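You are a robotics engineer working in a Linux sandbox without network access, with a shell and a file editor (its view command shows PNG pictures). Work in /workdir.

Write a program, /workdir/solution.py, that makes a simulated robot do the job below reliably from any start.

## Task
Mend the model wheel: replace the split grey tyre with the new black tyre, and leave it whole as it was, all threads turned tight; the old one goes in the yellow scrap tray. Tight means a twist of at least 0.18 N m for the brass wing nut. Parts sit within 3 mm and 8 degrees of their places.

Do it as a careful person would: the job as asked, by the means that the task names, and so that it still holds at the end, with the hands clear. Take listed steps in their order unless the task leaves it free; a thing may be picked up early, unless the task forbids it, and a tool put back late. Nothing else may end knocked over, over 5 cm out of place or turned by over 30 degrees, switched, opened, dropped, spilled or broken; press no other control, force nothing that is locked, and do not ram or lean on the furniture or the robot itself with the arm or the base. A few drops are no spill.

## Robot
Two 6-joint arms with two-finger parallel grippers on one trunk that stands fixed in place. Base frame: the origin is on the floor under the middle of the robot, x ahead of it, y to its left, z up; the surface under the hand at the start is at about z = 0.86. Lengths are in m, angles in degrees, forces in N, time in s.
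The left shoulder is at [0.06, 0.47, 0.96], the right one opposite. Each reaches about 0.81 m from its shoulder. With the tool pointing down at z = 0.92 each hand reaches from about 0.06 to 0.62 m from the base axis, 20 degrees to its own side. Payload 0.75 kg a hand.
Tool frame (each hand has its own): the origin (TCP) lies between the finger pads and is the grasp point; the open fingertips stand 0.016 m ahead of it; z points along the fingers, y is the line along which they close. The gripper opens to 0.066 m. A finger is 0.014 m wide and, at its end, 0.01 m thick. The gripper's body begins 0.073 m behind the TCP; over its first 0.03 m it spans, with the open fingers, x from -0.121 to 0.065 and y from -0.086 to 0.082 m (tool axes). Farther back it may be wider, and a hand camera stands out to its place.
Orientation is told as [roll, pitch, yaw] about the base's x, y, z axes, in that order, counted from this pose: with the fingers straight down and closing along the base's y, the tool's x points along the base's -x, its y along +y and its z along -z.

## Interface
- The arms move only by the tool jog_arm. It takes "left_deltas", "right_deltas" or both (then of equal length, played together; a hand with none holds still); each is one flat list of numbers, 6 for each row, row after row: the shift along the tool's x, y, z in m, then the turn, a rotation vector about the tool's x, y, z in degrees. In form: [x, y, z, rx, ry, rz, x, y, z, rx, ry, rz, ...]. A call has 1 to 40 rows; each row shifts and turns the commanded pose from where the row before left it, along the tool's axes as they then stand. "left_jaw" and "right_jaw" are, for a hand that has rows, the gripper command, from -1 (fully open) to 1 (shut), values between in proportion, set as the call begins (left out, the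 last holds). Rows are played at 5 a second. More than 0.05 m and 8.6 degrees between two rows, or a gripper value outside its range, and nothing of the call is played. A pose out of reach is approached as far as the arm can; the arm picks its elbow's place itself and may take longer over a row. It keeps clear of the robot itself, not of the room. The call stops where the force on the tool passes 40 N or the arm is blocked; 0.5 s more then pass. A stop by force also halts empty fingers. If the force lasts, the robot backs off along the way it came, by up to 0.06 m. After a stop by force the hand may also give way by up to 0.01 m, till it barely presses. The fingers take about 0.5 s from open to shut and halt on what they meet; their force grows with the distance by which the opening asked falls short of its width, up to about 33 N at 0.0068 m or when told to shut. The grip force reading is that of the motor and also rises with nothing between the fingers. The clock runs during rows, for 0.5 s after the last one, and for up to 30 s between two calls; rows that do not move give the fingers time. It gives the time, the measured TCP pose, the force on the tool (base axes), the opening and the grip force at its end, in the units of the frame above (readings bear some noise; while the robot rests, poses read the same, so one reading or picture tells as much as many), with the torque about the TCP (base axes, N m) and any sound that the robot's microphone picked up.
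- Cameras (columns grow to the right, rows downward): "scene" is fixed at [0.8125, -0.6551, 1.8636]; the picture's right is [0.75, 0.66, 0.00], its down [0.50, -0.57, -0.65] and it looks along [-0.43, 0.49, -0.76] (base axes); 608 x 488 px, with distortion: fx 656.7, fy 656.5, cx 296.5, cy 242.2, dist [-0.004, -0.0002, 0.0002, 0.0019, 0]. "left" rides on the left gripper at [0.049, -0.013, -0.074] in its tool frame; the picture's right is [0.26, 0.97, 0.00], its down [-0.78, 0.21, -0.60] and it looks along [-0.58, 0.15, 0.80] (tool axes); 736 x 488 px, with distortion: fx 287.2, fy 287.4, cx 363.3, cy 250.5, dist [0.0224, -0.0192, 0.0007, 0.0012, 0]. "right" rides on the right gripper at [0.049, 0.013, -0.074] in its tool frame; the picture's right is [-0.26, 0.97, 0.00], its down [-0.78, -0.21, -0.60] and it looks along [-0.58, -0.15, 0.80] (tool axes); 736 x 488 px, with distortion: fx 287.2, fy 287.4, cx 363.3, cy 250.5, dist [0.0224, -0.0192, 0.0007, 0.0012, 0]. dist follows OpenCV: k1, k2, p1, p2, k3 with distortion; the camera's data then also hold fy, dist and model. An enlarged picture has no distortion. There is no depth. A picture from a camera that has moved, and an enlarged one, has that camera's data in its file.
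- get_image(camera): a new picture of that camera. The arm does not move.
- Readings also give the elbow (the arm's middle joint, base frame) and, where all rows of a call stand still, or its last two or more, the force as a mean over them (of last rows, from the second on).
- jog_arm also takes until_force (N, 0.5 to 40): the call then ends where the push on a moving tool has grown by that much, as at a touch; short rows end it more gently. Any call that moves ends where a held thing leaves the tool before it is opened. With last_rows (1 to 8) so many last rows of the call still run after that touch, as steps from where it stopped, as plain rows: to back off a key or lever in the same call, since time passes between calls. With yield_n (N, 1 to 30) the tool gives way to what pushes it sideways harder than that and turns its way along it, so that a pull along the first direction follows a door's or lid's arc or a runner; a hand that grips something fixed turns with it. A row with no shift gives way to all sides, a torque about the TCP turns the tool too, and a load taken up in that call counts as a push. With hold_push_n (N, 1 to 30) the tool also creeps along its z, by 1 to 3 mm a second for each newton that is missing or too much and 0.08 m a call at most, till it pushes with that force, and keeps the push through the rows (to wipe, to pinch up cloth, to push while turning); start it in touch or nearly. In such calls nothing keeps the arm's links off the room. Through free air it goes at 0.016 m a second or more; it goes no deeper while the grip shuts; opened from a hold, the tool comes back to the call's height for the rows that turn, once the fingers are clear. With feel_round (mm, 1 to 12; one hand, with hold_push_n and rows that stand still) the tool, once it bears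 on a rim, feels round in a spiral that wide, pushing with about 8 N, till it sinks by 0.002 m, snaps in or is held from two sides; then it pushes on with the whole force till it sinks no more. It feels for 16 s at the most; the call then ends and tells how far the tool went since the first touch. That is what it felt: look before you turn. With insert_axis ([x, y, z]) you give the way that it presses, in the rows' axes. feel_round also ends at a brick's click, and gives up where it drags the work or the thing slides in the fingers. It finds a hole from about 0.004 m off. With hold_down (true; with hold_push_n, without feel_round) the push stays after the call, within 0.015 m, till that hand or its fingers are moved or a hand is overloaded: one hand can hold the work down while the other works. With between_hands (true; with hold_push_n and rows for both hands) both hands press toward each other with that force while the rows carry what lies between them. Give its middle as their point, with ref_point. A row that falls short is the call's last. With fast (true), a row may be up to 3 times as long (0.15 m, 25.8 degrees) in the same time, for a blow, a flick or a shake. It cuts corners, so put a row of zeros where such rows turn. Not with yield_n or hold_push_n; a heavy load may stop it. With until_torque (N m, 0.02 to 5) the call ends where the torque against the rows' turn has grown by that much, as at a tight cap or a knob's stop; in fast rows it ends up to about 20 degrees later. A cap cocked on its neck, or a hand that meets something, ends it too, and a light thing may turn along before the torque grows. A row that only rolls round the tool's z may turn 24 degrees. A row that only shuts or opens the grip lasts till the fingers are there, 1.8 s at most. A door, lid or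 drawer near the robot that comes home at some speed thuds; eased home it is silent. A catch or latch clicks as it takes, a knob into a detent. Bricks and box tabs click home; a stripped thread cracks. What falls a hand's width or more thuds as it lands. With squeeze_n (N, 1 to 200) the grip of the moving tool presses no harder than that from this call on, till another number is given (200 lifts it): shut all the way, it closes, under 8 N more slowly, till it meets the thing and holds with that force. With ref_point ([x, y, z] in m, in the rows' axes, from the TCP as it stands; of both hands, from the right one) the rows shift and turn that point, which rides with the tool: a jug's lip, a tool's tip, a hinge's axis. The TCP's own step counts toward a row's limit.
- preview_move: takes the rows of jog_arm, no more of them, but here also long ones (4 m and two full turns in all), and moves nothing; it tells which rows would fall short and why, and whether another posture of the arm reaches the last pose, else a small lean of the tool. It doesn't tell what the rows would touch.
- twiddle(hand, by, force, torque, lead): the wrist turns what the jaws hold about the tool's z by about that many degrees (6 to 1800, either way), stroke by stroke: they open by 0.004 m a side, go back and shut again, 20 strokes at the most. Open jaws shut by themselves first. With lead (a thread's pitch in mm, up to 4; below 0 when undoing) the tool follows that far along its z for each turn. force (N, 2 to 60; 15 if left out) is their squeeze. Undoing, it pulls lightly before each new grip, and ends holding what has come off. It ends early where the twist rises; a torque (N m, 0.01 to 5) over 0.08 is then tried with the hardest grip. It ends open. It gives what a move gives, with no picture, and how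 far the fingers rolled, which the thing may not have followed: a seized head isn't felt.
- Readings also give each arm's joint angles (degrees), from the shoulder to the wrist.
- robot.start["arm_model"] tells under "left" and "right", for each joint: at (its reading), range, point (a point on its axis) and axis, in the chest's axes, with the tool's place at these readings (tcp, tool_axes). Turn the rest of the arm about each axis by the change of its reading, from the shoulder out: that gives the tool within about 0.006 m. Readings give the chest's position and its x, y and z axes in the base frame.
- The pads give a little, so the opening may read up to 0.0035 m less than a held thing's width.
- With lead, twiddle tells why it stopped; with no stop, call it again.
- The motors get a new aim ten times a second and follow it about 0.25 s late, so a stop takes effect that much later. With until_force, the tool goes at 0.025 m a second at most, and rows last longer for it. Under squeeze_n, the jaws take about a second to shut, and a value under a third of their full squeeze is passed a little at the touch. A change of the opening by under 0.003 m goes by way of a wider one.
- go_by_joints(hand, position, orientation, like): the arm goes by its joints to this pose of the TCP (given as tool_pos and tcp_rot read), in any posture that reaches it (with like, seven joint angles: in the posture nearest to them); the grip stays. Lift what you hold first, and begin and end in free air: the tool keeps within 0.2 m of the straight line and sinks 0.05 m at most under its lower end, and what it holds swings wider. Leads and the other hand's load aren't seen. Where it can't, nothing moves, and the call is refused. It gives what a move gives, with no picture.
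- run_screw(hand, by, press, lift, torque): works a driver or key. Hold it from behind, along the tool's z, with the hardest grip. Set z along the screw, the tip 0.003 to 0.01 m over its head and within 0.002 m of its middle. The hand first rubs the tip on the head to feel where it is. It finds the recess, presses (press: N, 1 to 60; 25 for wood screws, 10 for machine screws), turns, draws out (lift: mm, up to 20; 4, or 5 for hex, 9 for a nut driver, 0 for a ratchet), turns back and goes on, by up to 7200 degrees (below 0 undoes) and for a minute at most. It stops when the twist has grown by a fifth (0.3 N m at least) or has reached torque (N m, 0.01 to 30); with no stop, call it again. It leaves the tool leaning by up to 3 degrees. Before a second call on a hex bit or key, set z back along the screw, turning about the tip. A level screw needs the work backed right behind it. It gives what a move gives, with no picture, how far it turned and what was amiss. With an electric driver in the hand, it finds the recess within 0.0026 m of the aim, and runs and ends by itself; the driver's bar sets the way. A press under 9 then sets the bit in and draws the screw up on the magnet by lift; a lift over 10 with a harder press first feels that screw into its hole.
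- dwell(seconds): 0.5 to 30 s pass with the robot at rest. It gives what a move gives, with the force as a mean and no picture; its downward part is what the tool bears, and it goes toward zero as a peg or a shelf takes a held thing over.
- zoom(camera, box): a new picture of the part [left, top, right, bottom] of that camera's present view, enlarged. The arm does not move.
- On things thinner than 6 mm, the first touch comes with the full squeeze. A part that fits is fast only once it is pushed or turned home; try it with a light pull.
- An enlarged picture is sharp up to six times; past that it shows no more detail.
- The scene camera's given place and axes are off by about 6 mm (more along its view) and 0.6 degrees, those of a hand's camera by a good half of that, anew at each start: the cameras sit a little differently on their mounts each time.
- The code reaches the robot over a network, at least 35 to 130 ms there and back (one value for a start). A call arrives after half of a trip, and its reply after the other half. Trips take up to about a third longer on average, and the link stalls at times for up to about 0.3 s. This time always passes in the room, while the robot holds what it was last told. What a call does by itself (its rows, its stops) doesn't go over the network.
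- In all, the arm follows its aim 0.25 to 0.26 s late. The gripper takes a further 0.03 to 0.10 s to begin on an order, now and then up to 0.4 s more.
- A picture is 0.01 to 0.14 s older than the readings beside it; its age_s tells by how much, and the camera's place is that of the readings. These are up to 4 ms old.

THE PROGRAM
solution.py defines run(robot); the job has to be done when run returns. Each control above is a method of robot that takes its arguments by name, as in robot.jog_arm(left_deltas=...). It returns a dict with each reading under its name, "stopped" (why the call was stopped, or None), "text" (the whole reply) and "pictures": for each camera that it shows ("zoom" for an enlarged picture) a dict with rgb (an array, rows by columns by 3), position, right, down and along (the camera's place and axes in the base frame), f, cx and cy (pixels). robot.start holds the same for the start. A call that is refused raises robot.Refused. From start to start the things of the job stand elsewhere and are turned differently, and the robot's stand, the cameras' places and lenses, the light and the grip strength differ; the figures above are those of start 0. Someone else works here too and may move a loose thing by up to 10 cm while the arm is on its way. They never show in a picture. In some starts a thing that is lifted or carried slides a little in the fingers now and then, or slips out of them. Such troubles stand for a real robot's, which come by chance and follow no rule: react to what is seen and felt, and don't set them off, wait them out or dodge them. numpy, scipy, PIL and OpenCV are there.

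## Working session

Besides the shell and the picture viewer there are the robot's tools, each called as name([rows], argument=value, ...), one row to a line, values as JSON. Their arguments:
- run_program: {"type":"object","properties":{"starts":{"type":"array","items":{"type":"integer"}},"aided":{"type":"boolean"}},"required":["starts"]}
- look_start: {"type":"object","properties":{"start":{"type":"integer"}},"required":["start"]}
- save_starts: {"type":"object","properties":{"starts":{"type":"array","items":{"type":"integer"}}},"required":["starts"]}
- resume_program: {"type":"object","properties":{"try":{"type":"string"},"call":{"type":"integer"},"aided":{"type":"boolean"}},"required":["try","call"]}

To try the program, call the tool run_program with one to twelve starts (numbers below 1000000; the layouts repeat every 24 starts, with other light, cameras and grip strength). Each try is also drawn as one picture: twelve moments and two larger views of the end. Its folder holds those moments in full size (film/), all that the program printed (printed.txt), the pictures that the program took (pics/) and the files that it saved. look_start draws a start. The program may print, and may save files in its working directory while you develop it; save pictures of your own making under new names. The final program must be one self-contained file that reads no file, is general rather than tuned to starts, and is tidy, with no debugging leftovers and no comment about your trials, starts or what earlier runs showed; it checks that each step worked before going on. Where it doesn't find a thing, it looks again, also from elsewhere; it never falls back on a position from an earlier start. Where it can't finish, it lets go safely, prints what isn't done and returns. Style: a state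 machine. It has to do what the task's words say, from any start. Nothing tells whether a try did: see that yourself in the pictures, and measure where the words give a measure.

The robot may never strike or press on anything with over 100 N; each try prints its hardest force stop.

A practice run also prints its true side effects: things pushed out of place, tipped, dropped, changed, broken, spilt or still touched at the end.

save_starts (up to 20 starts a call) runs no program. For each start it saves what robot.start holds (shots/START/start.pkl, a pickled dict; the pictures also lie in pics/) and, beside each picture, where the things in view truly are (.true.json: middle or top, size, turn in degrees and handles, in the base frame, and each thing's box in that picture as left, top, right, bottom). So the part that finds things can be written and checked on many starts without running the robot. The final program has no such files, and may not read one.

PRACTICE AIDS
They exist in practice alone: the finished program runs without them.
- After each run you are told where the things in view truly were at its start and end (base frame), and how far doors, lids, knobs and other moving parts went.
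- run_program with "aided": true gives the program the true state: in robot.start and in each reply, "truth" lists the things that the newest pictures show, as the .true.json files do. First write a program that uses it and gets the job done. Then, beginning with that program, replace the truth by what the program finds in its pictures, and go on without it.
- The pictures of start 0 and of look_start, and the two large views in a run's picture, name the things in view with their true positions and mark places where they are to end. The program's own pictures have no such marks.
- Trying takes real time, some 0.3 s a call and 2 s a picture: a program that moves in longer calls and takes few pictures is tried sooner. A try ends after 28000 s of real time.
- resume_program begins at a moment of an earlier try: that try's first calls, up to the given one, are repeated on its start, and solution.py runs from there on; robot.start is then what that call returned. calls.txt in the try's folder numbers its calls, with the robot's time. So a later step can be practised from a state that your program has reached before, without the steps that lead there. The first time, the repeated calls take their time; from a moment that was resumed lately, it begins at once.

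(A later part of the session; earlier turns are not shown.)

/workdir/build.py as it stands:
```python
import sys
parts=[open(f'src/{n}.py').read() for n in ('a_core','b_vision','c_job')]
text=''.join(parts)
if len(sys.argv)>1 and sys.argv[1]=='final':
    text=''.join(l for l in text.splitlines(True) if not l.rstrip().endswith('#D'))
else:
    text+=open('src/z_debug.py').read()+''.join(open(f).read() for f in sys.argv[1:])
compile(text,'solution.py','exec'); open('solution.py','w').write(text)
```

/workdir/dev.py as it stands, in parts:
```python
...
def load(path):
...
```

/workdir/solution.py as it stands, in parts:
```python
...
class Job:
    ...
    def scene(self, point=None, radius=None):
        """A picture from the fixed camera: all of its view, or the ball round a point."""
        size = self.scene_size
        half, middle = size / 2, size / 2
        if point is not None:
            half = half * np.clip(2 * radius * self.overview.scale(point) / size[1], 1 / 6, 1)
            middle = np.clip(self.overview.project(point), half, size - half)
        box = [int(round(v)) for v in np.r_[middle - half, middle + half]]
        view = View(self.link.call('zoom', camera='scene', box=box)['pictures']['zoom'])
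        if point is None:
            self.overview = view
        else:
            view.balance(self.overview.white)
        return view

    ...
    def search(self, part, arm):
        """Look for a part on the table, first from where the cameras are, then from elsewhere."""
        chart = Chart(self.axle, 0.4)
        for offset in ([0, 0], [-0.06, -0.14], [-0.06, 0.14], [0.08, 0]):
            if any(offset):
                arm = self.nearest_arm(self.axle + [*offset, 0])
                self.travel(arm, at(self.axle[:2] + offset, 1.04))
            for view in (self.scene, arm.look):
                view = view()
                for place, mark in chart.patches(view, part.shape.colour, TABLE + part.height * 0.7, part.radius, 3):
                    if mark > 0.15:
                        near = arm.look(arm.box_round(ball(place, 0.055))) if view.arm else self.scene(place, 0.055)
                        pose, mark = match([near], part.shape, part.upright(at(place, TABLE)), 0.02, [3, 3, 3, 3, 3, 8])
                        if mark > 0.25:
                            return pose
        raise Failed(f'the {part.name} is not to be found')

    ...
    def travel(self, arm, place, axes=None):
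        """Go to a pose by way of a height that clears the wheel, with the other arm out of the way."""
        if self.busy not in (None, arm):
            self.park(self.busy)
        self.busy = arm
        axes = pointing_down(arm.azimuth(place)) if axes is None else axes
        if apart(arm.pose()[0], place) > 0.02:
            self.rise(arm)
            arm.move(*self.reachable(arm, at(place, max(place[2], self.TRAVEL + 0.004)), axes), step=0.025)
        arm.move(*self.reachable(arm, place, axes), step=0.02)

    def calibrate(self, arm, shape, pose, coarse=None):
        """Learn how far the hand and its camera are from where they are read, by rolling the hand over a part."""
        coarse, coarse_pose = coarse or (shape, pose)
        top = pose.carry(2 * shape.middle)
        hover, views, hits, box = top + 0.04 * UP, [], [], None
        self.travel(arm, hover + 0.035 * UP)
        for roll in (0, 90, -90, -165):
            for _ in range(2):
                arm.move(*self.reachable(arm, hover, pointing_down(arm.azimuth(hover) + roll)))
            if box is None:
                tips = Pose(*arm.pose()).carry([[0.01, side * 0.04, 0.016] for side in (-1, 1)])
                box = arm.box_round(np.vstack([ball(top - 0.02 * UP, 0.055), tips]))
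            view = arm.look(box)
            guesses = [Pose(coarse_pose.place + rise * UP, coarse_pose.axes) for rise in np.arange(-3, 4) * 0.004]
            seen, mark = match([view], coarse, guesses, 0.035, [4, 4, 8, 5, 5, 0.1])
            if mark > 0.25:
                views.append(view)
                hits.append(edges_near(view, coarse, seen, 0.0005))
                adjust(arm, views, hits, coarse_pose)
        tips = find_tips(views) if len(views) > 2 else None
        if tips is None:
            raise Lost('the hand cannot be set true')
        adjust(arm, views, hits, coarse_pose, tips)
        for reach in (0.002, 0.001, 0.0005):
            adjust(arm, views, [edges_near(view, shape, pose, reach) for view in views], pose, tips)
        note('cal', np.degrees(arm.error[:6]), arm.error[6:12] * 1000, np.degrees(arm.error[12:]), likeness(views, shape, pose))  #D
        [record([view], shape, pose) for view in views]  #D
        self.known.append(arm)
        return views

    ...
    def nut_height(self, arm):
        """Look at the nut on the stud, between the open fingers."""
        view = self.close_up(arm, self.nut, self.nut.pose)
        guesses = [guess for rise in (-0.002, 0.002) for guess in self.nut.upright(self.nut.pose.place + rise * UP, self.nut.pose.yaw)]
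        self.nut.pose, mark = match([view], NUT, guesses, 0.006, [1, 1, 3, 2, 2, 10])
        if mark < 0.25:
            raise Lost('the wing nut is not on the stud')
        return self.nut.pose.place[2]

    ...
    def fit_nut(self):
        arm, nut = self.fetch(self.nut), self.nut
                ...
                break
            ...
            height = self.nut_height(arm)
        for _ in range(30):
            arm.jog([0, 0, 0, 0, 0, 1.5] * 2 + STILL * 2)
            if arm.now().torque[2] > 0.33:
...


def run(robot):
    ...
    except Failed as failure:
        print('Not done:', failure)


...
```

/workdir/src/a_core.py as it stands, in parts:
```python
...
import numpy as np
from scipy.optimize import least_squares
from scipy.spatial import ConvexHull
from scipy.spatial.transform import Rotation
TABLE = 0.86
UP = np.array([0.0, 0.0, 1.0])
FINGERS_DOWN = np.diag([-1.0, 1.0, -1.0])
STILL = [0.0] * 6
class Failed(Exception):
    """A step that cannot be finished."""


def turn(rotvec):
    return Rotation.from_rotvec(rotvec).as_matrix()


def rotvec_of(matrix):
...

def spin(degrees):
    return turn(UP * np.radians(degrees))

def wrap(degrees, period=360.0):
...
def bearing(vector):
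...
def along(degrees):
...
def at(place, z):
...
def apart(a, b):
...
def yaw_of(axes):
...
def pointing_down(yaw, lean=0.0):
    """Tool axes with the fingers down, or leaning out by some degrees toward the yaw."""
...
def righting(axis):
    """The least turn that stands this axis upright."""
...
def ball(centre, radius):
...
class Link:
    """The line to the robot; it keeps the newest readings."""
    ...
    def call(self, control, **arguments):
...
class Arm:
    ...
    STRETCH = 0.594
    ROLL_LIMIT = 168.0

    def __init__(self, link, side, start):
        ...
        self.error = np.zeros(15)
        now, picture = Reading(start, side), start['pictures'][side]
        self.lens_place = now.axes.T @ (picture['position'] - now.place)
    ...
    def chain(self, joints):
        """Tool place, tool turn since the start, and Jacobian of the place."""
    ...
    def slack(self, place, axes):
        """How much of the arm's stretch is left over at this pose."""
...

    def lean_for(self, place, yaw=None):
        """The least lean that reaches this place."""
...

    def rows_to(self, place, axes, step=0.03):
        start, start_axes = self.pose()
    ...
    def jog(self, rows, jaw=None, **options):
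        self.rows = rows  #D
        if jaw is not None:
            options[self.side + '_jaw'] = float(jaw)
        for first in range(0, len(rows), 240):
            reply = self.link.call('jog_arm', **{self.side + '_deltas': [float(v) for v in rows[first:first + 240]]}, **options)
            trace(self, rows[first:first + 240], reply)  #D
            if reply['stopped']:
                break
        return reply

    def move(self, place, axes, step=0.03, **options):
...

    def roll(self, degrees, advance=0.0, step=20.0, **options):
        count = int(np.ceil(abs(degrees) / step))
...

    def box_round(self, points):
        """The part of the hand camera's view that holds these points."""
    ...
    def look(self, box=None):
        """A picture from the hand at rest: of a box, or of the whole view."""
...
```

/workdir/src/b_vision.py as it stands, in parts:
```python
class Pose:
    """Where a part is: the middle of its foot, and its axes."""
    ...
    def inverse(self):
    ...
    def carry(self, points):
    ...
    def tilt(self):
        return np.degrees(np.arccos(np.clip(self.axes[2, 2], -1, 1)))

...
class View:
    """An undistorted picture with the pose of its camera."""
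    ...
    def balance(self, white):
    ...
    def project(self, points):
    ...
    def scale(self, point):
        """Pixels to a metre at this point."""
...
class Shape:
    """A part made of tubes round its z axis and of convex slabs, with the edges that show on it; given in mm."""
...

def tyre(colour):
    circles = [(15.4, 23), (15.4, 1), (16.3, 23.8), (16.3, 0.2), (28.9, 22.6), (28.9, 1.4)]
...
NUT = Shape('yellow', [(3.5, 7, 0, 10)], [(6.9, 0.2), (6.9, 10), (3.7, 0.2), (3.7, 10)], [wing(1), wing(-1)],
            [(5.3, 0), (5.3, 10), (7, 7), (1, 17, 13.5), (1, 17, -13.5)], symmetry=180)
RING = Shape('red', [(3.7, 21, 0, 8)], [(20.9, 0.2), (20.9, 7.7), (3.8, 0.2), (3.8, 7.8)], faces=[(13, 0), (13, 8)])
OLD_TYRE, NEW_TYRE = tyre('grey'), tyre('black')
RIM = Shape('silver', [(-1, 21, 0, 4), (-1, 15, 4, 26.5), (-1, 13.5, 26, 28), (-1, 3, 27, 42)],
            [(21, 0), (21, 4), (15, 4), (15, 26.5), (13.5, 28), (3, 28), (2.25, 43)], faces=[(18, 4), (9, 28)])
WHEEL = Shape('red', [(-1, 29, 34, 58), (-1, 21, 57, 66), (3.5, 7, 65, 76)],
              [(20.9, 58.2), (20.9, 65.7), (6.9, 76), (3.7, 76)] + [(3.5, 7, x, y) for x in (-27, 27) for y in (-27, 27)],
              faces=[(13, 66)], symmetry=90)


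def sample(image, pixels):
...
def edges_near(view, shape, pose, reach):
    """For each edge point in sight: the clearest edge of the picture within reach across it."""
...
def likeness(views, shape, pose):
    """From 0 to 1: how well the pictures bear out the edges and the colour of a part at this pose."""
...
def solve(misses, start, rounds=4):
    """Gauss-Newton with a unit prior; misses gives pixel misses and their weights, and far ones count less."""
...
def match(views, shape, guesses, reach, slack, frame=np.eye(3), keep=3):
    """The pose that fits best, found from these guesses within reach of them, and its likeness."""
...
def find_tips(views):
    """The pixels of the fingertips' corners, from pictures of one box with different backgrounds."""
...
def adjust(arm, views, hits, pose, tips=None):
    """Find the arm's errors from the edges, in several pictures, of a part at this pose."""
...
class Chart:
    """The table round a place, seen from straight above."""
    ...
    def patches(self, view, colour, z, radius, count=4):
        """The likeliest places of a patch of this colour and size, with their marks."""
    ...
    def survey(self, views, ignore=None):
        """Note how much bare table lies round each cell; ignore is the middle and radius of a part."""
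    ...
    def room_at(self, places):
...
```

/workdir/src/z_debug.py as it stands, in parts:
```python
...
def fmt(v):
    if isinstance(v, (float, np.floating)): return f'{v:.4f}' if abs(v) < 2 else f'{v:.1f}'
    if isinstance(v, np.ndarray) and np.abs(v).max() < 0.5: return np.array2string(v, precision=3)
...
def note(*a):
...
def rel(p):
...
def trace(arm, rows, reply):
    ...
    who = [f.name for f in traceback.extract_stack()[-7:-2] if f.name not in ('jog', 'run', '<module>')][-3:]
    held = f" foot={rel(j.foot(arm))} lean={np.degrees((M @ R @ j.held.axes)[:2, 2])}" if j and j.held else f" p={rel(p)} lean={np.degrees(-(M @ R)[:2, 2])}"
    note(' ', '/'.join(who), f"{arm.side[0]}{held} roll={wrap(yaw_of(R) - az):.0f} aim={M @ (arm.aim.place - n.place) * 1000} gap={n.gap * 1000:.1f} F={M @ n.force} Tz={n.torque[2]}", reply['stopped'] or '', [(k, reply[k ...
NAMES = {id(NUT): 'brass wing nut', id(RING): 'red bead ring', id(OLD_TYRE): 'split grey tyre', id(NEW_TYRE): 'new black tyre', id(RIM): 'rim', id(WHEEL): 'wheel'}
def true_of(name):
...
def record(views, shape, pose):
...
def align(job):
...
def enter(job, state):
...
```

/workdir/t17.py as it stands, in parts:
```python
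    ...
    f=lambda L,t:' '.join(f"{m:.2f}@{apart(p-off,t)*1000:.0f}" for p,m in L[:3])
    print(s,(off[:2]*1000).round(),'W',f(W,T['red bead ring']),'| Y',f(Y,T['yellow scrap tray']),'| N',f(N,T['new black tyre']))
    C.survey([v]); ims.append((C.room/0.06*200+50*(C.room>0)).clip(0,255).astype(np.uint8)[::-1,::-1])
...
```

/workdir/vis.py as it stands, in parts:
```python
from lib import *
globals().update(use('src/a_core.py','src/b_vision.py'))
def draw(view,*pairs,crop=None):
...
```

View /workdir/tmp/a.png

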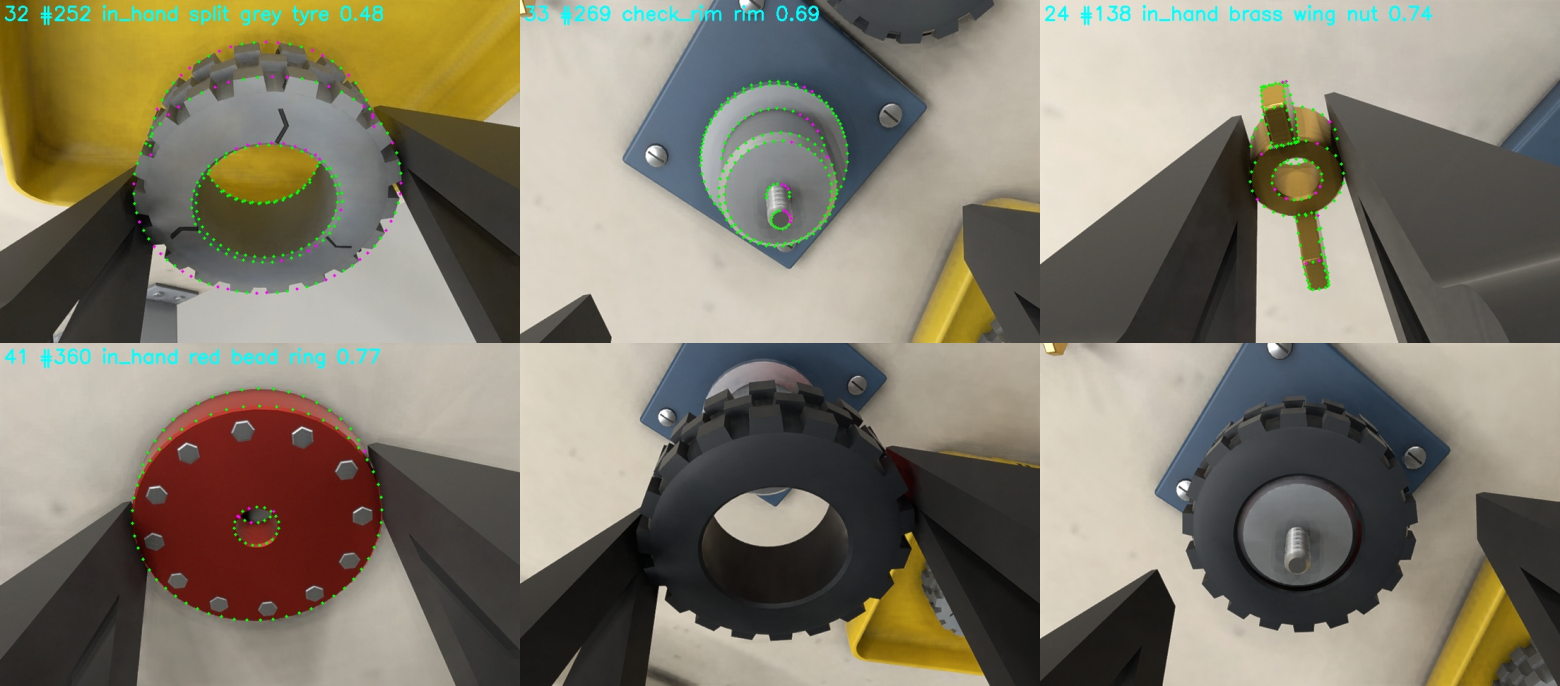

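```bash
cd /workdir && cp -r src tmp/src_v1 && python3 - <<'E'
import re
s=open('src/a_core.py').read()
s=s.replace("from scipy.optimize import least_squares\n","")
s=s.replace('''    """A step that cannot be finished."""

''','''    """A step that cannot be finished."""


class Mishap(Failed):
    """A step that went amiss and can be tried again after a new look."""

''',1)
s=s.replace('''def spin(degrees):''','''def angle_between(a, b):
    return np.degrees(np.arccos(np.clip(np.dot(a, b), -1, 1)))


def spin(degrees):''')
s=s.replace("    ROLL_LIMIT = 168.0\n","    TOUCH = 6.5\n")
i=s.index("    def lean_for(self"); j=s.index("    def rows_to(self")
s=s[:i]+'''    def swung(self, place, axes, degrees):
        """These axes with the fingers swung away from the shoulder."""
        return turn(-along(self.azimuth(place) + 90) * np.radians(degrees)) @ axes

    def swing_for(self, place, axes):
        """The least outward swing of the fingers with which the arm reaches this place."""
        return next((swing for swing in range(0, 60, 2) if self.slack(place, self.swung(place, axes, swing)) > 0), 60)

    def reachable(self, place, axes):
        return place, self.swung(place, axes, self.swing_for(place, axes))

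    def above(self, place, axes, height):
        """The pose from which the shoulder alone lets the tool down into this one."""
        return place + height * UP, self.swung(place, axes, np.degrees(height / apart(place, self.shoulder)))

'''+s[j:]
s=s.replace('''            if reply['stopped']:
                break
''','''            if reply['stopped'] and ('until_torque' not in options or 'left the tool' in reply['stopped']):
                raise Mishap(reply['stopped'])
''')
i=s.index("    def roll(self"); j=s.index("    def box_round(self")
s=s[:i]+'''    def roll_angle(self):
        place, axes = self.pose()
        return wrap(yaw_of(axes) - self.azimuth(place))

    def roll_to(self, angle, step=20.0, **options):
        """Roll the hand alone; the angle is its yaw as seen from the shoulder."""
        degrees = self.roll_angle() - angle
        count = int(abs(degrees) / step) + 1
        return self.jog([0, 0, 0, 0, 0, degrees / count] * count, **options)

    def open_to(self, gap, wait=3):
        return self.jog(STILL * wait, jaw=np.clip(1 - gap / 0.033, -1, 1))

    def nudge(self, shift):
        """A small shift by waist, shoulder and wrist pitch alone, so that the other joints stay put."""
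        now = self.now()
        before, before_axes, jacobian = self.chain(now.joints)
        change = np.zeros(6)
        change[[0, 1, 4]] = np.linalg.solve(jacobian[:, [0, 1, 4]], shift)
        after, after_axes, _ = self.chain(now.joints + change)
        return self.jog([*now.axes.T @ (after - before), *np.degrees(now.axes.T @ rotvec_of(after_axes @ before_axes.T))])

    def miss(self, goal, point=np.zeros(3)):
        """The way from a point of the tool to the goal."""
        place, axes = self.pose()
        return goal - place - axes @ point

    def sideways(self, miss, slack=0.0003):
        """The share of a level miss that is worth putting right now."""
        azimuth = self.azimuth(self.pose()[0])
        ways = np.array([along(azimuth), along(azimuth + 90)])
        return np.clip(0.7 * (ways @ miss) * (np.abs(ways @ miss) > slack), -0.005, 0.005) @ ways

    def centre(self, goal, slack, point=np.zeros(3)):
        """Bring a point of the tool over the goal."""
        for _ in range(8):
            miss = self.miss(goal, point)
            if np.hypot(*miss[:2]) < slack:
                break
            self.nudge(self.sideways(miss, slack / 2))

    def approach(self, place, axes, height):
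        """Come to rest about this far over a pose, ready to creep down into it."""
        for _ in range(5):
            here, here_axes = self.pose()
            wanted = self.reachable(*self.above(place, axes, here[2] - place[2]))[1]
            twist = np.degrees(np.linalg.norm(rotvec_of(wanted @ here_axes.T)))
            if apart(here, place) < 0.003 and abs(here[2] - place[2] - height) < 0.008 and twist < 1.3:
                break
            self.move(*self.reachable(*self.above(place, axes, height)), step=0.015)

    def creep(self, goal, point=np.zeros(3), slack=0.0012, step=0.0025, ease=0.004):
        """Take a point of the tool straight up or down to the goal, against the joints' friction, or till it meets something.

        The last nudge takes the push out of the shoulder again, and by ease more, so that the hand stays put.
        """
        miss = self.miss(goal, point)
        sense, pending, waits = np.sign(miss[2]), 0.0, 0
        while miss[2] * sense > 0.0007 and pending < 0.04:
            waits = waits + 1 if np.hypot(*miss[:2]) > slack and waits < 3 else 0
            stride = 0.0 if waits else step
            self.nudge(self.sideways(miss, slack / 4) + UP * sense * stride)
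            before, miss = miss, self.miss(goal, point)
            pending = 0.0 if (before[2] - miss[2]) * sense > 0.0007 else pending + stride
            if sense < 0 and pending and self.now().force[2] > self.TOUCH:
                break
        if ease:
            self.nudge(-UP * sense * (min(pending, 0.008) + ease))
        return abs(miss[2]) if miss[2] * sense > 0 else 0.0

'''+s[j:]
s=s.replace('''        for first in range(0, len(rows), 240):
            reply = self.link.call('jog_arm', **{self.side + '_deltas': [float(v) for v in rows[first:first + 240]]}, **options)
            trace(self, rows[first:first + 240], reply)  #D
            if reply['stopped'] and ('until_torque' not in options or 'left the tool' in reply['stopped']):
                raise Mishap(reply['stopped'])
''','''        for first in range(0, len(rows), 240):
            reply = self.link.call('jog_arm', **{self.side + '_deltas': [float(v) for v in rows[first:first + 240]]}, **options)
            trace(self, rows[first:first + 240], reply)  #D
            if reply['stopped'] and 'until_torque' not in options:
                raise Mishap(reply['stopped'])
''').replace("        self.rows = rows  #D\n","")
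open('src/a_core.py','w').write(s)

s=open('src/b_vision.py').read()
s=s.replace('''        return np.degrees(np.arccos(np.clip(self.axes[2, 2], -1, 1)))''','''        return angle_between(self.axes[:, 2], UP)''')
s=s.replace('''def tyre(colour):''','''def wall(yaw):
    return [np.array([(-52, y, 0), (52, y, 0), (52, y, 24), (-52, y, 24)]) @ spin(yaw) for y in (56, 60)]


def tyre(colour):''')
s=s.replace('''              faces=[(13, 66)], symmetry=90)
''','''              faces=[(13, 66)], symmetry=90)
TRAY = Shape('yellow', [], [], [wall(yaw) for yaw in range(0, 360, 90)], [(45, 4), (56, 24)], symmetry=90)
''')
open('src/b_vision.py','w').write(s)
E
cat > src/c_job.py <<'E'


class Part:
    """A loose thing. The fingers open to `opening` for it and close on `width`, at `handle` over its foot.

    Its foot meets the axle at the height `entry` and is home at `seat`; `lies` are the other ways in which it can rest.
    """

    def __init__(self, name, shape, width=0.0, opening=0.0, handle=0.0, entry=TABLE, seat=TABLE, lies=()):
        self.name, self.shape, self.width, self.opening = name, shape, width, opening
        self.handle, self.entry, self.seat = handle, entry, seat
        self.lies = [turn([np.radians(tilt), 0, 0]) @ spin(roll) for tilt, roll in lies]
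        self.height = 2 * shape.middle[2]
        self.radius = np.hypot(*shape.points[:, :2].T).max()
        self.pose = None

    def lowest(self, pose):
        return pose.carry(self.shape.points)[:, 2].min()

    def rests(self, place, levels, awkward=False):
        """The poses in which it may lie at a place."""
        ways = [spin(yaw) for yaw in range(0, self.shape.symmetry or 1, 10)]
        ways += [spin(yaw) @ lie for lie in self.lies * awkward for yaw in range(0, 360, 15)]
        return [Pose(at(place - axes @ self.shape.middle, level - self.lowest(Pose(np.zeros(3), axes))), axes)
                for axes in ways for level in levels]

    def near(self, pose):
        """The poses to try round one in which it should be."""
        yaws = range(-30, 31, 10) if self.shape.symmetry else [0]
        return [Pose(pose.place + rise * UP, spin(yaw) @ pose.axes) for yaw in yaws for rise in (0, -0.003, 0.003)]

    def grip(self):
        """Width, opening and handle as it lies now: a wing nut that has fallen over is taken by the tips of its wings."""
        if self.shape is NUT and self.pose.tilt > 45:
            return 0.033, 0.052, 0.013
        return self.width, self.opening, self.handle

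    def yaws(self):
        """The yaws of the hand that close the fingers squarely on it."""
        if self.shape is NUT:
            return self.pose.yaw + np.array([0, 180]) + 90 * (self.pose.tilt > 45)
        if self.pose.tilt > 8:
            return bearing(self.pose.axes[:, 2]) + np.array([0, 180])
        return np.arange(0, 360, 15)

    def grasp_place(self, axes):
        place = self.pose.carry(self.grip()[2] * UP) - 0.010 * axes[:, 2]
        return place + UP * max(0.0, self.lowest(self.pose) + 0.0015 - fingers(place, axes, 0.0)[:, 2].min())


def fingers(place, axes, gap):
    """Points on the outside of the fingers, from their tips up."""
    return place + np.array([[x * (0.007 + 0.15 * back), y * (gap / 2 + out * (0.010 + 0.46 * back)), 0.016 - back]
                             for back in (0, 0.02, 0.04, 0.06, 0.08) for x in (-1, 1) for y in (-1, 1) for out in (0, 1)]) @ axes.T


class Job:
    TRAVEL = 0.985
    CLEAR = 0.948
    TIGHT = 0.33

    def __init__(self, robot):
        self.link = Link(robot)
        self.arms = [Arm(self.link, side, robot.start) for side in ('left', 'right')]
        self.scene_size = np.array(robot.start['pictures']['scene']['rgb'].shape[1::-1])
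        propped = [(12, 0), (24, 0), (40, 0)]
        self.nut = Part('wing nut', NUT, 0.014, 0.040, 0.009, 0.933, 0.926, [(180, 0), (90, 19), (90, -19)])
        self.ring = Part('bead ring', RING, 0.042, 0.051, 0.0075, 0.933, 0.918, propped)
        self.old_tyre = Part('grey tyre', OLD_TYRE, 0.058, 0.066, 0.012, 0.918, 0.894, propped + [(90, 0)])
        self.new_tyre = Part('black tyre', NEW_TYRE, 0.058, 0.066, 0.012, 0.918, 0.894, propped + [(90, 0)])
        self.rim = Part('rim', RIM, 0.030, 0.050, 0.021, 0.897, 0.890, propped)
        self.tray = Part('scrap tray', TRAY)
        self.main = self.busy = self.axle = self.overview = None
        self.part = self.held = self.width = None
        self.calibrated = []

    # Seeing

    def scene(self, point=None, radius=None):
        """A picture from the fixed camera: all of its view, or the ball round a point."""
        size = self.scene_size
        half, middle = size / 2, size / 2
        if point is not None:
            half = half * np.clip(2 * radius * self.overview.scale(point) / size[1], 1 / 6, 1)
            middle = np.clip(self.overview.project(point), half, size - half)
        box = [int(round(v)) for v in np.r_[middle - half, middle + half]]
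        view = View(self.link.call('zoom', camera='scene', box=box)['pictures']['zoom'])
        if point is None:
            self.overview = view
        else:
            view.balance(self.overview.white)
        return view

    def close_up(self, arm, part, pose, margin):
        """A picture of a part's place, from this hand or, with none, from the fixed camera."""
        middle, radius = pose.carry(part.shape.middle), part.shape.radius + margin
        return arm.look(arm.box_round(ball(middle, radius))) if arm else self.scene(middle, radius)

    def spot(self, arm, part, reach=0.012):
        """Look closely at a part that should be lying about where it was last known to be."""
        self.part = part
        view = self.close_up(arm, part, part.pose, reach)
        part.pose, mark = match([view], part.shape, part.near(part.pose), reach, [3, 3, 3, 3, 3, 8])
        if mark < 0.33:
            raise Mishap(f'the {part.name} is not as it should be')

    def leads(self, part):
        """Where a lost part may be: the camera that shows it, the place and the levels. Goes on to other viewpoints."""
        arm, chart = self.main, Chart(self.axle, 0.34)
        for roll in (None, 0, 120, -120):
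            if roll is not None:
                yaw = arm.azimuth(self.axle) + roll
                self.travel(arm, at(self.axle - 0.04 * along(yaw), 1.02), pointing_down(yaw))
                if part is not self.tray:
                    yield arm, self.axle, np.arange(min(part.seat, 0.918), part.entry + 0.003, 0.004)
            for eye in (None, self.busy):
                view = eye.look() if eye else self.scene()
                for place, mark in chart.patches(view, part.shape.colour, TABLE + part.height / 2, 0.85 * part.radius, 3):
                    if mark > 0.12:
                        yield eye, place, [TABLE, TABLE + 0.005]
        self.park(arm)
        for place, _ in chart.patches(self.scene(), part.shape.colour, TABLE + part.height / 2, 0.85 * part.radius, 3):
            yield None, place, [TABLE, TABLE + 0.005]

    def locate(self, part):
        """The pose of a part; it is looked for if it isn't known."""
        self.part, best = part, 0.27
        if part.pose is None:
            for eye, place, levels in self.leads(part):
                view = self.close_up(eye, part, Pose(at(place, np.mean(levels))), 0.03)
                pose, mark = match([view], part.shape, part.rests(place, levels, True), 0.025, [3, 3, 3, 4, 4, 8], keep=8)
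                if mark > best:
                    part.pose, best = pose, mark
                if mark > 0.38:
                    break
        if part.pose is None:
            raise Mishap(f'the {part.name} is not to be found')
        return part.pose

    def on_axle(self, part):
        pose = self.locate(part)
        return apart(pose.place, self.axle) < 0.04 and part.lowest(pose) > 0.88

    def seated(self, part):
        pose = self.locate(part)
        return apart(pose.place, self.axle) < 0.004 and abs(pose.place[2] - part.seat) < 0.003 and pose.tilt < 5

    def check_grip(self, arm):
        if not -0.006 < arm.now().gap - self.width < 0.002:
            raise Mishap(f'the {self.part.name} is not well in the hand')

    def in_hand(self, arm):
        """See how the part sits in the fingers; the angle between its axis and theirs."""
        self.check_grip(arm)
        view = self.close_up(arm, self.part, Pose(*arm.pose()) * self.held, 0.008)
        guesses = [view.tool * Pose([0, 0, dz], turn([0, np.radians(pitch), 0])) * self.held
                   for dz in (0, -0.003, 0.003, 0.006) for pitch in (0, -8, 8, -16, 16)]
        pose, mark = match([view], self.part.shape, guesses, 0.008, [3, 1, 3, 3, 6, 10], view.tool.axes)
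        if mark < 0.25:
            raise Mishap(f'the {self.part.name} is not seen in the hand')
        self.held = view.tool.inverse() * pose
        note('held', self.part.name, self.held.place * 1000, np.degrees(self.held.axes[:2, 2]), self.held.yaw)  #D
        return angle_between(self.held.axes[:, 2], -UP)

    def ground(self, part=None):
        """A chart of the bare table, as it would be without this part."""
        ignore = part and (part.pose.carry(part.shape.middle), part.radius + 0.008)
        return Chart(self.axle, 0.34).survey([self.scene(), self.busy.look()], ignore)

    # Moving

    @staticmethod
    def rise(arm, height):
        for _ in range(4):
            place, axes = arm.pose()
            if place[2] > height - 0.006:
                break
            arm.move(*arm.reachable(at(place, height + 0.004), axes), step=0.02)

    def park(self, arm):
        self.rise(arm, 1.04)
        arm.move(np.array([0.30, 0.42 * arm.outward, 1.10]), pointing_down(0))

    def travel(self, arm, place, axes=None):
        """Go to a pose by way of a height that clears the wheel, with the other arm out of the way."""
        if self.busy not in (None, arm):
            self.park(self.busy)
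        self.busy = arm
        axes = pointing_down(arm.azimuth(place)) if axes is None else axes
        here, here_axes = arm.pose()
        if apart(here, place) > 0.02 or angle_between(axes[:, 1], here_axes[:, 1]) > 20:
            self.rise(arm, self.TRAVEL)
            arm.move(*arm.reachable(at(place, max(place[2], self.TRAVEL + 0.004)), axes), step=0.025)
        arm.move(*arm.reachable(place, axes), step=0.02)

    def calibrate(self, arm, shape, pose, coarse=None):
        """Learn how far the hand and its camera are from where they are read, by rolling the hand over a part."""
        coarse, coarse_pose = coarse or (shape, pose)
        top = pose.carry(2 * shape.middle)
        hover, views, hits, box = top + 0.045 * UP, [], [], None
        arm.error = np.zeros(15)
        self.travel(arm, hover + 0.035 * UP)
        for roll in (0, 90, -90, -165):
            for _ in range(2):
                arm.move(*arm.reachable(hover, pointing_down(arm.azimuth(hover) + roll)))
            if box is None:
                tips = Pose(*arm.pose()).carry([[0.01, side * 0.04, 0.016] for side in (-1, 1)])
                box = arm.box_round(np.vstack([ball(top - 0.02 * UP, 0.055), tips]))
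            view = arm.look(box)
            guesses = [Pose(coarse_pose.place + rise * UP, coarse_pose.axes) for rise in np.arange(-3, 4) * 0.004]
            seen, mark = match([view], coarse, guesses, 0.035, [4, 4, 8, 5, 5, 0.1])
            if mark > 0.25:
                views.append(view)
                hits.append(edges_near(view, coarse, seen, 0.0005))
                adjust(arm, views, hits, coarse_pose)
        tips = find_tips(views) if len(views) > 2 else None
        if tips is not None:
            adjust(arm, views, hits, coarse_pose, tips)
            for reach in (0.002, 0.001, 0.0005):
                adjust(arm, views, [edges_near(view, shape, pose, reach) for view in views], pose, tips)
            note('cal', np.degrees(arm.error[:6]), arm.error[6:12] * 1000, np.degrees(arm.error[12:]), likeness(views, shape, pose))  #D
            [record([view], shape, pose) for view in views]  #D
        if tips is None or likeness(views, shape, pose) < 0.3:
            arm.error = np.zeros(15)
            raise Mishap('the hand cannot be set true')
        self.calibrated.append(arm)

    # Handling

    def awkwardness(self, arm, place, axes, gap, chart):
        """What speaks against this pose of the hand, in degrees of lean: crowded fingers and a strained wrist."""
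        points = fingers(place, axes, gap)
        wheel = np.linalg.norm(points[:, :2] - self.axle[:2], axis=1) - 0.030 + 10 * np.maximum(points[:, 2] - 0.935, 0)
        things = chart.room_at(points) + 10 * np.maximum(points[:, 2] - 0.885, 0)
        crowding = 0.0 if place[2] > 0.91 else 4000 * max(0, 0.008 - wheel.min()) + 1000 * max(0, 0.012 - things.min())
        roll = abs(wrap(yaw_of(axes) - arm.azimuth(place)))
        inward = angle_between(axes[:, 2], along(arm.azimuth(place))) - 90
        return crowding + roll / 20 + 100 * (roll > 160) + 3 * max(0, inward - 10)

    def best_grasp(self, part, takers):
        """The arm and the axes of its hand that take this part best, if possible one of the takers."""
        chart, options = self.ground(part), []
        for arm in [self.main] if self.on_axle(part) else self.arms:
            for yaw in part.yaws():
                for lean in range(-28, 41, 4):
                    axes = pointing_down(yaw, lean)
                    place = part.grasp_place(axes)
                    if arm.slack(*arm.above(place, axes, 0.03)) > -0.003:
                        cost = angle_between(part.pose.axes[:, 2], -axes[:, 2]) + 0.2 * abs(lean) + 30 * (arm not in takers)
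                        options.append((cost + self.awkwardness(arm, place, axes, part.grip()[1], chart), arm, axes))
        if not options:
            raise Failed(f'the {part.name} is out of reach')
        cost, arm, axes = min(options, key=lambda option: option[0])
        note('grasp', part.name, arm.side, 'roll', wrap(yaw_of(axes) - arm.azimuth(part.pose.place)), 'lean', angle_between(axes[:, 2], -UP), 'cost', cost)  #D
        return arm, axes

    def take(self, arm, part, axes):
        """Go over a part, look at it, close the fingers on it and lift it clear."""
        width, opening, _ = part.grip()
        if arm not in self.calibrated:
            self.calibrate(arm, part.shape, part.pose)
        arm.open_to(0.066, 1)
        place = part.grasp_place(axes)
        height = part.pose.carry(part.shape.points)[:, 2].max() + 0.030 - place[2]
        self.travel(arm, *arm.above(place, axes, height))
        planned = part.pose
        self.spot(arm, part, 0.02)
        if part.shape is NUT:
            axes = spin(wrap(part.pose.yaw - planned.yaw, 180)) @ axes
        place = part.grasp_place(axes)
        arm.open_to(opening, 1)
        arm.approach(place, axes, height)
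        if arm.creep(place, slack=0.002) > 0.004:
            raise Mishap(f'the fingers do not get down to the {part.name}')
        arm.centre(place, 0.0008)
        self.shut(arm, part, width)
        self.in_hand(arm)
        self.lift(arm)

    def shut(self, arm, part, width):
        arm.open_to(0, 5)
        self.part, self.width = part, width
        self.check_grip(arm)
        self.held = Pose(*arm.pose()).inverse() * part.pose

    def carried(self, arm):
        return Pose(*arm.pose()) * self.held

    def lift(self, arm):
        foot = self.carried(arm).place
        if apart(foot, self.axle) < 0.015:
            arm.creep(at(foot, max(self.part.entry + 0.003, foot[2] + 0.002)), self.held.place, ease=0)
        self.rise(arm, arm.pose()[0][2] + 0.02)
        self.check_grip(arm)

    def standing(self, place, yaw):
        """The tool's pose that stands the held part at a place, as upright as the hand can lean."""
        axes = pointing_down(yaw)
        righted = rotvec_of(righting(axes @ self.held.axes[:, 2]))
        limit = np.radians(40 if righted @ axes[:, 1] < 0 else 28)
        axes = turn(righted * min(1.0, limit / (np.linalg.norm(righted) + 1e-9))) @ axes
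        return place - axes @ self.held.place, axes

    def setting_down(self, arm, place, yaw):
        """A pose in reach at which the held part, or else a fingertip, meets the level of this place."""
        tool_place, axes = arm.reachable(*self.standing(place, yaw))
        pose = Pose(tool_place, axes) * self.held
        low = min(self.part.lowest(pose), fingers(tool_place, axes, self.width)[:, 2].min())
        return tool_place + place - at(pose.carry(self.part.shape.middle), low), axes

    def let_go(self, arm):
        part = self.part
        part.pose, self.held = self.carried(arm), None
        arm.open_to(max(part.opening, self.width + 0.008), 4)
        self.rise(arm, arm.pose()[0][2] + part.height + 0.016)

    def put_down(self, arm, place, chart=None, look=True):
        """Set the held part down at a place and see how it came to rest."""
        part = self.part

        def cost(yaw):
            tool_place, axes = self.setting_down(arm, place, yaw)
            crowding = self.awkwardness(arm, tool_place, axes, part.opening, chart) if chart else abs(yaw - arm.azimuth(place))
            return crowding + (Pose(tool_place, axes) * self.held).tilt

        yaw = min(arm.azimuth(place) + np.arange(-150, 151, 30), key=cost)
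        self.travel(arm, *arm.above(*self.setting_down(arm, place, yaw), 0.035))
        if look:
            self.in_hand(arm)
        tool_place, axes = self.setting_down(arm, place, yaw)
        arm.approach(tool_place, axes, 0.018)
        arm.creep(tool_place - 0.002 * UP, slack=0.004)
        self.let_go(arm)
        level = part.pose.tilt < 30
        part.pose = Pose(at(part.pose.place, place[2]), righting(part.pose.axes[:, 2]) @ part.pose.axes) if level else None
        if level:
            self.spot(arm, part)

    def free_spot(self, part, arms):
        """A place on the bare table near the wheel that these arms reach, and the chart that shows it."""
        chart = self.ground()
        places = np.dstack([chart.places, np.full(chart.room.shape, TABLE + 0.05)])
        spare = np.min([arm.slack(places, FINGERS_DOWN) + 0.03 * (arm is not self.main) for arm in arms], axis=0)
        away = np.linalg.norm(chart.places - self.axle[:2], axis=-1)
        worth = (4 * np.minimum(chart.room - part.radius, 0.035) + np.minimum(spare, 0.05) + 2 * np.minimum(spare, 0)
                 - 0.5 * away - 4 * np.maximum(0.095 - away, 0) - (chart.room < part.radius + 0.005))
        cell = np.unravel_index(worth.argmax(), worth.shape)
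        note('spot', places[cell] - self.axle, chart.room[cell], spare[cell])  #D
        return at(chart.places[cell], TABLE), chart

    def set_aside(self, arm, takers):
        """Put the held part on the table, where the first of the takers can get it."""
        self.rise(arm, self.TRAVEL)
        self.put_down(arm, *self.free_spot(self.part, [arm, takers[0]]))

    def fetch(self, part, takers, skew):
        """Get a part into the hand of one of the takers, askew by so many degrees at most; it may be set down on the way."""
        for _ in range(6):
            self.locate(part)
            arm, axes = self.best_grasp(part, takers)
            self.take(arm, part, axes)
            if arm in takers and self.in_hand(arm) <= skew:
                return arm
            self.set_aside(arm, takers)
        raise Failed(f'the {part.name} cannot be taken squarely')

    def put_on(self, arm, part, skew, roll=0):
        """Lower the held part onto the axle till its foot is down at its seat; a nut only as far as the thread."""
        yaw, home = arm.azimuth(self.axle) + roll, part.entry - 0.001 if part is self.nut else part.seat
        middle = (part.entry + home) / 2
        self.travel(arm, *arm.above(*self.standing(at(self.axle, middle), yaw), self.CLEAR + 0.008 - middle))
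        for shift in 0.0012 * np.array([[0, 0, 0], [1, 0, 0], [-1, 0, 0], [0, 1, 0], [0, -1, 0]]):
            if self.in_hand(arm) > skew + 3:
                break
            arm.approach(*self.standing(at(self.axle + shift, middle), yaw), self.CLEAR - middle)
            goal = at(self.axle + shift, home - 0.001)
            short = arm.creep(goal, self.held.place, step=0.002, ease=0.004 * (part is not self.nut))
            note('came to', self.carried(arm).place[2])  #D
            self.check_grip(arm)
            if short < 0.004:
                return
            self.lift(arm)
        raise Mishap(f'the {part.name} does not go onto the axle')

    def fit(self, part, skew):
        """One try at seating a part on the axle, with a look at how it sits."""
        arm = self.fetch(part, [self.main], skew)
        self.put_on(arm, part, skew)
        self.let_go(arm)
        self.spot(arm, part)

    # The wing nut

    def see_nut(self):
        """Look at the nut on the stud, between the open fingers; the height of its foot."""
        nut = self.part = self.nut
        view = self.close_up(self.main, nut, nut.pose, 0.008)
        pose, mark = match([view], NUT, nut.near(nut.pose), 0.006, [1, 1, 3, 2, 2, 10])
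        if mark < 0.3 or apart(pose.place, self.axle) > 0.004:
            raise Mishap('the wing nut is not on the stud')
        nut.pose = Pose(at(self.axle, pose.place[2]), spin(pose.yaw))
        return pose.place[2]

    def grip_nut(self, sense):
        """Grip the nut on the stud with the hand rolled back for a stroke; sense 1 undoes it."""
        arm, nut = self.main, self.nut
        azimuth = arm.azimuth(self.axle)
        start = sense * (wrap(sense * (nut.pose.yaw - azimuth) + 40, 180) - 40)
        place, axes = at(self.axle, max(0.9465, nut.pose.place[2] + 0.018)), pointing_down(azimuth - start)
        axes = pointing_down(azimuth + sense * (wrap(sense * (nut.pose.yaw - azimuth) + 70, 180) - 70))
        if apart(arm.pose()[0], place) > 0.005 or arm.pose()[0][2] > place[2] + 0.012:
            self.travel(arm, *arm.above(place, axes, 0.03))
            arm.open_to(nut.opening, 1)
            arm.approach(place, axes, 0.02)
        else:
            arm.roll_to(wrap(yaw_of(axes) - azimuth))
        if arm.pose()[0][2] < 0.9442:
            arm.creep(at(place, 0.9455))
        elif arm.pose()[0][2] > place[2] + 0.002:
            arm.creep(place + 0.001 * UP, step=0.002)
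        arm.centre(place, 0.0008)
        self.shut(arm, nut, nut.width)

    def release_nut(self):
        arm = self.main
        self.nut.pose, self.held = Pose(self.nut.pose.place, spin(self.carried(arm).yaw)), None
        arm.open_to(self.nut.opening)
        return self.see_nut()

    # States

    def find_wheel(self):
        for arm in self.arms:
            self.park(arm)
        self.axle, best = None, 0.25
        for place, _ in Chart([0.45, 0.0], 0.4).patches(self.scene(), 'red', 0.924, 0.021, 3):
            guesses = [Pose(at(place, TABLE), spin(yaw)) for yaw in range(0, 90, 5)]
            wheel, mark = match([self.scene(place - 0.03 * UP, 0.065)], WHEEL, guesses, 0.012, [3, 3, 3, 1, 1, 5])
            if mark > best:
                break
        else:
            raise Mishap('the wheel is not to be found')
        self.axle = at(wheel.carry([0, 0, 0.06]), TABLE)
        self.main = min(self.arms, key=lambda arm: apart(self.axle, arm.shoulder))
        align(self)  #D
        self.calibrate(self.main, WHEEL, Pose(self.axle, spin(wheel.yaw)), (RING, Pose(at(self.axle, self.ring.seat))))
        for part in (self.nut, self.ring, self.old_tyre, self.rim):
            part.pose = Pose(at(self.axle, part.seat))
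        view = self.close_up(self.main, self.nut, self.nut.pose, 0.008)
        self.nut.pose = match([view], NUT, self.nut.rests(self.axle, [self.nut.seat]), 0.003, [1, 1, 1, 1, 1, 10])[0]
        return self.undo_nut

    def undo_nut(self):
        """Half turns, till the nut has climbed to the end of the thread and climbs no more."""
        arm, nut = self.main, self.nut
        if not self.on_axle(nut) or apart(nut.pose.place, self.axle) > 0.004:
            return self.remove_nut
        heights = [nut.pose.place[2]]
        while sum(height > nut.entry - 0.0022 for height in heights) < 4:
            if len(heights) > 24:
                raise Failed('the wing nut does not come loose')
            self.grip_nut(1)
            arm.roll_to(110)
            heights.append(self.release_nut())
        note('heights', np.array(heights) * 1000)  #D
        self.grip_nut(1)
        arm.roll_to(110)
        self.lift(arm)
        self.set_aside(arm, [arm])
        return self.remove_nut

    def remove_nut(self):
        if not self.on_axle(self.nut):
            return self.remove_ring
        self.set_aside(self.fetch(self.nut, [self.main], 180), [self.main])
        return self.remove_nut

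    def remove_ring(self):
        if not self.on_axle(self.ring):
            return self.scrap_tyre
        self.set_aside(self.fetch(self.ring, [self.main], 180), [self.main])
        return self.remove_ring

    def scrapped(self):
        """Whether the grey tyre lies on the floor of the tray."""
        tyre, tray = self.locate(self.old_tyre), self.locate(self.tray)
        offset = tray.inverse().carry(tyre.carry(OLD_TYRE.middle))
        return np.abs(offset[:2]).max() < 0.036 and offset[2] < 0.022 and tyre.tilt < 12

    def scrap_tyre(self):
        tyre, tray = self.old_tyre, self.tray
        tray.pose = None
        if self.scrapped():
            return self.seat_rim
        over = at(tray.pose.place, TABLE + 0.05)
        swings = {arm: arm.swing_for(over, FINGERS_DOWN) for arm in self.arms}
        arm = self.fetch(tyre, [arm for arm in self.arms if swings[arm] <= max(22, min(swings.values()))], 45)
        self.travel(arm, at(over, self.TRAVEL + 0.01))
        view = self.close_up(arm, tray, tray.pose, 0.02)
        pose, mark = match([view], TRAY, tray.near(tray.pose), 0.02, [3, 3, 3, 2, 2, 8])
        if mark < 0.15:
            raise Mishap('the scrap tray has been moved')
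        self.put_down(arm, at(pose.place, TABLE + 0.004))
        return self.scrap_tyre

    def seat_rim(self):
        if self.rim.pose is not None:
            self.travel(self.main, at(self.axle, self.TRAVEL))
            self.spot(self.main, self.rim)
        if self.seated(self.rim):
            return self.fit_tyre
        self.fit(self.rim, 15)
        return self.seat_rim

    def fit_tyre(self):
        if self.seated(self.new_tyre):
            return self.fit_ring
        if self.on_axle(self.new_tyre):
            self.set_aside(self.fetch(self.new_tyre, [self.main], 180), [self.main])
            return self.seat_rim
        self.fit(self.new_tyre, 26)
        return self.fit_tyre

    def fit_ring(self):
        if self.seated(self.ring):
            return self.start_nut
        self.fit(self.ring, 14)
        return self.fit_ring

    def start_nut(self):
        """Set the nut on the stud and give it most of a turn."""
        arm = self.fetch(self.nut, [self.main], 6)
        self.put_on(arm, self.nut, 6, 140)
        self.nut.pose = self.carried(arm)
        arm.roll_to(-140, 14)
        arm.nudge(0.008 * UP)
        self.release_nut()
        return self.drive_nut

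    def drive_nut(self):
        """Half turns, till the nut meets the ring."""
        arm, nut = self.main, self.nut
        if not self.on_axle(nut) or apart(nut.pose.place, self.axle) > 0.004:
            return self.start_nut
        heights = [nut.pose.place[2]]
        while len(heights) < 7 or heights[-1] < heights[-7] - 0.001:
            self.grip_nut(-1)
            met = arm.roll_to(-110, 10, until_torque=0.12)['stopped']
            heights.append(self.release_nut())
            if met and heights[-1] < nut.seat + 0.002:
                note('heights', np.array(heights) * 1000)  #D
                return self.tighten_nut
        note('heights', np.array(heights) * 1000)  #D
        return self.undo_nut

    def tighten_nut(self):
        arm, twists = self.main, [0.0]
        self.locate(self.nut)
        self.grip_nut(-1)
        while np.mean(twists[-2:]) < self.TIGHT and arm.roll_angle() > -150 and len(twists) < 80:
            arm.jog([0, 0, 0, 0, 0, 1.5] * 2 + STILL * 3)
            twists.append(arm.now().torque[2])
        note('twists', *twists)  #D
        self.release_nut()
        return self.inspect if np.mean(twists[-2:]) >= self.TIGHT else self.drive_nut

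    def inspect(self):
        self.rise(self.main, self.TRAVEL)
        for part in (self.nut, self.ring, self.new_tyre):
            self.locate(part)
            self.spot(self.main, part)
            if not self.seated(part):
                raise Failed(f'the {part.name} is not in its place')
        self.old_tyre.pose = self.tray.pose = None
        for arm in self.arms:
            self.park(arm)

    def recover(self):
        """After a mishap: set down what is still in the hand, get clear, and forget where the part was."""
        arm, part = self.busy, self.part
        if arm is None:
            return
        try:
            if self.held and arm.now().gap > 0.002:
                self.width = arm.now().gap
                self.lift(arm)
                self.rise(arm, self.TRAVEL)
                self.put_down(arm, *self.free_spot(part, [arm, self.main]), look=False)
        finally:
            self.held = None
            if part:
                part.pose = None
            arm.open_to(max(0.04, arm.now().gap + 0.01))
            self.rise(arm, self.TRAVEL)
            arm.open_to(0.066, 1)


def run(robot):
    job = Job(robot)
    state, upset = job.find_wheel, False
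    for _ in range(50):
        try:
            if upset:
                upset = False
                job.recover()
            enter(job, state)  #D
            state = state()
        except Mishap as mishap:
            print('Mishap:', mishap)
            note('MISHAP', mishap)  #D
            upset = True
        except Failed as failure:
            print('Not done:', failure)
            return
        if state is None:
            return
E
python3 - <<'E'
s=open('/workdir/src/c_job.py').read()
s=s.replace('''        start = sense * (wrap(sense * (nut.pose.yaw - azimuth) + 40, 180) - 40)
        place, axes = at(self.axle, max(0.9465, nut.pose.place[2] + 0.018)), pointing_down(azimuth - start)
''','''        place = at(self.axle, max(0.9465, nut.pose.place[2] + 0.018))
''')
s=s.replace("for _ in range(50):\n        try","for _ in range(30):\n        try")
open('/workdir/src/c_job.py','w').write(s)
s=open('/workdir/src/z_debug.py').read()
s=s.replace("foot={rel(j.foot(arm))}","foot={rel(j.carried(arm).place)}").replace("id(WHEEL): 'wheel'}","id(WHEEL): 'wheel', id(TRAY): 'scrap tray'}")
s=s.replace("    if isinstance(v, (float, np.floating)): return f'{v:.4f}' if abs(v) < 2 else f'{v:.1f}'","    if isinstance(v, (float, np.floating)): return f'{v:.4f}'.rstrip('0') if abs(v) < 2 else f'{v:.1f}'")
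open('/workdir/src/z_debug.py','w').write(s)
E
python3 build.py && cat > t19.py <<'E'
import pickle, json, glob, numpy as np, time, os
os.makedirs('tmp/w',exist_ok=True); os.chdir('tmp/w')
import sys; sys.path.insert(0,'/workdir')
from solution import *
import solution as S
S.record=lambda *a:None
tray=Part('t',TRAY)
for s in range(0,24,2):
    st=pickle.load(open(f'/workdir/shots/{s}/start.pkl','rb'))
    d=json.load(open(glob.glob(f'/workdir/shots/{s}/pics/*scene*.true.json')[0])); d=d if isinstance(d,list) else d['things']
    t=[t for t in d if 'tray' in t['name'] and 'centre' in t][0]
    v=View(st['pictures']['scene']); t0=time.time()
    ps=Chart([.42,0],.34).patches(v,'yellow',.872,.85*tray.radius,3)
    p,m=match([v],TRAY,tray.rests(ps[0][0],[TABLE,TABLE+.005],True),.025,[3,3,3,4,4,8],keep=8)
    print(s,[round(m,2) for _,m in ps],(p.place-t['centre'])*1000,round(wrap(p.yaw-t['yaw'],90)),round(p.tilt),round(m,2),round(time.time()-t0,1))
E
python3 t19.py
```

```text
0 [0.75, 0.02, 0.02] [  4.9 -15.6 -11. ] 0 4 0.47 0.8
2 [0.78, 0.03, 0.02] [  5.    3.7 -11.7] 1 3 0.43 0.6
4 [0.74, 0.03, 0.03] [  1.2   3.2 -11.8] -3 1 0.33 0.7
6 [0.77, 0.01, 0.0] [  1.2   3.2 -12.9] -1 2 0.35 0.6
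8 [0.68, 0.03, 0.03] [-3.7  1.4 -7.2] 0 1 0.45 0.6
10 [0.82, 0.01, 0.01] [11.2  4.2 -7. ] -2 8 0.41 0.6
12 [0.72, 0.02, 0.02] [ -0.9   5.6 -13.3] -2 3 0.46 0.6
14 [0.75, 0.04, 0.04] [ 8.7  8.1 -6.8] -3 3 0.43 0.6
16 [0.79, 0.01, 0.01] [ 0.6  8.3 -6.7] 5 2 0.42 0.6
18 [0.75, 0.02, 0.02] [-3.1 -1.3 -8.1] 0 1 0.43 0.6
20 [0.78, 0.05, 0.03] [-10.1  12.9 -13. ] -2 3 0.45 0.6
22 [0.77, 0.02, 0.02] [ 14.4   0.5 -12. ] 0 3 0.46 0.6
```

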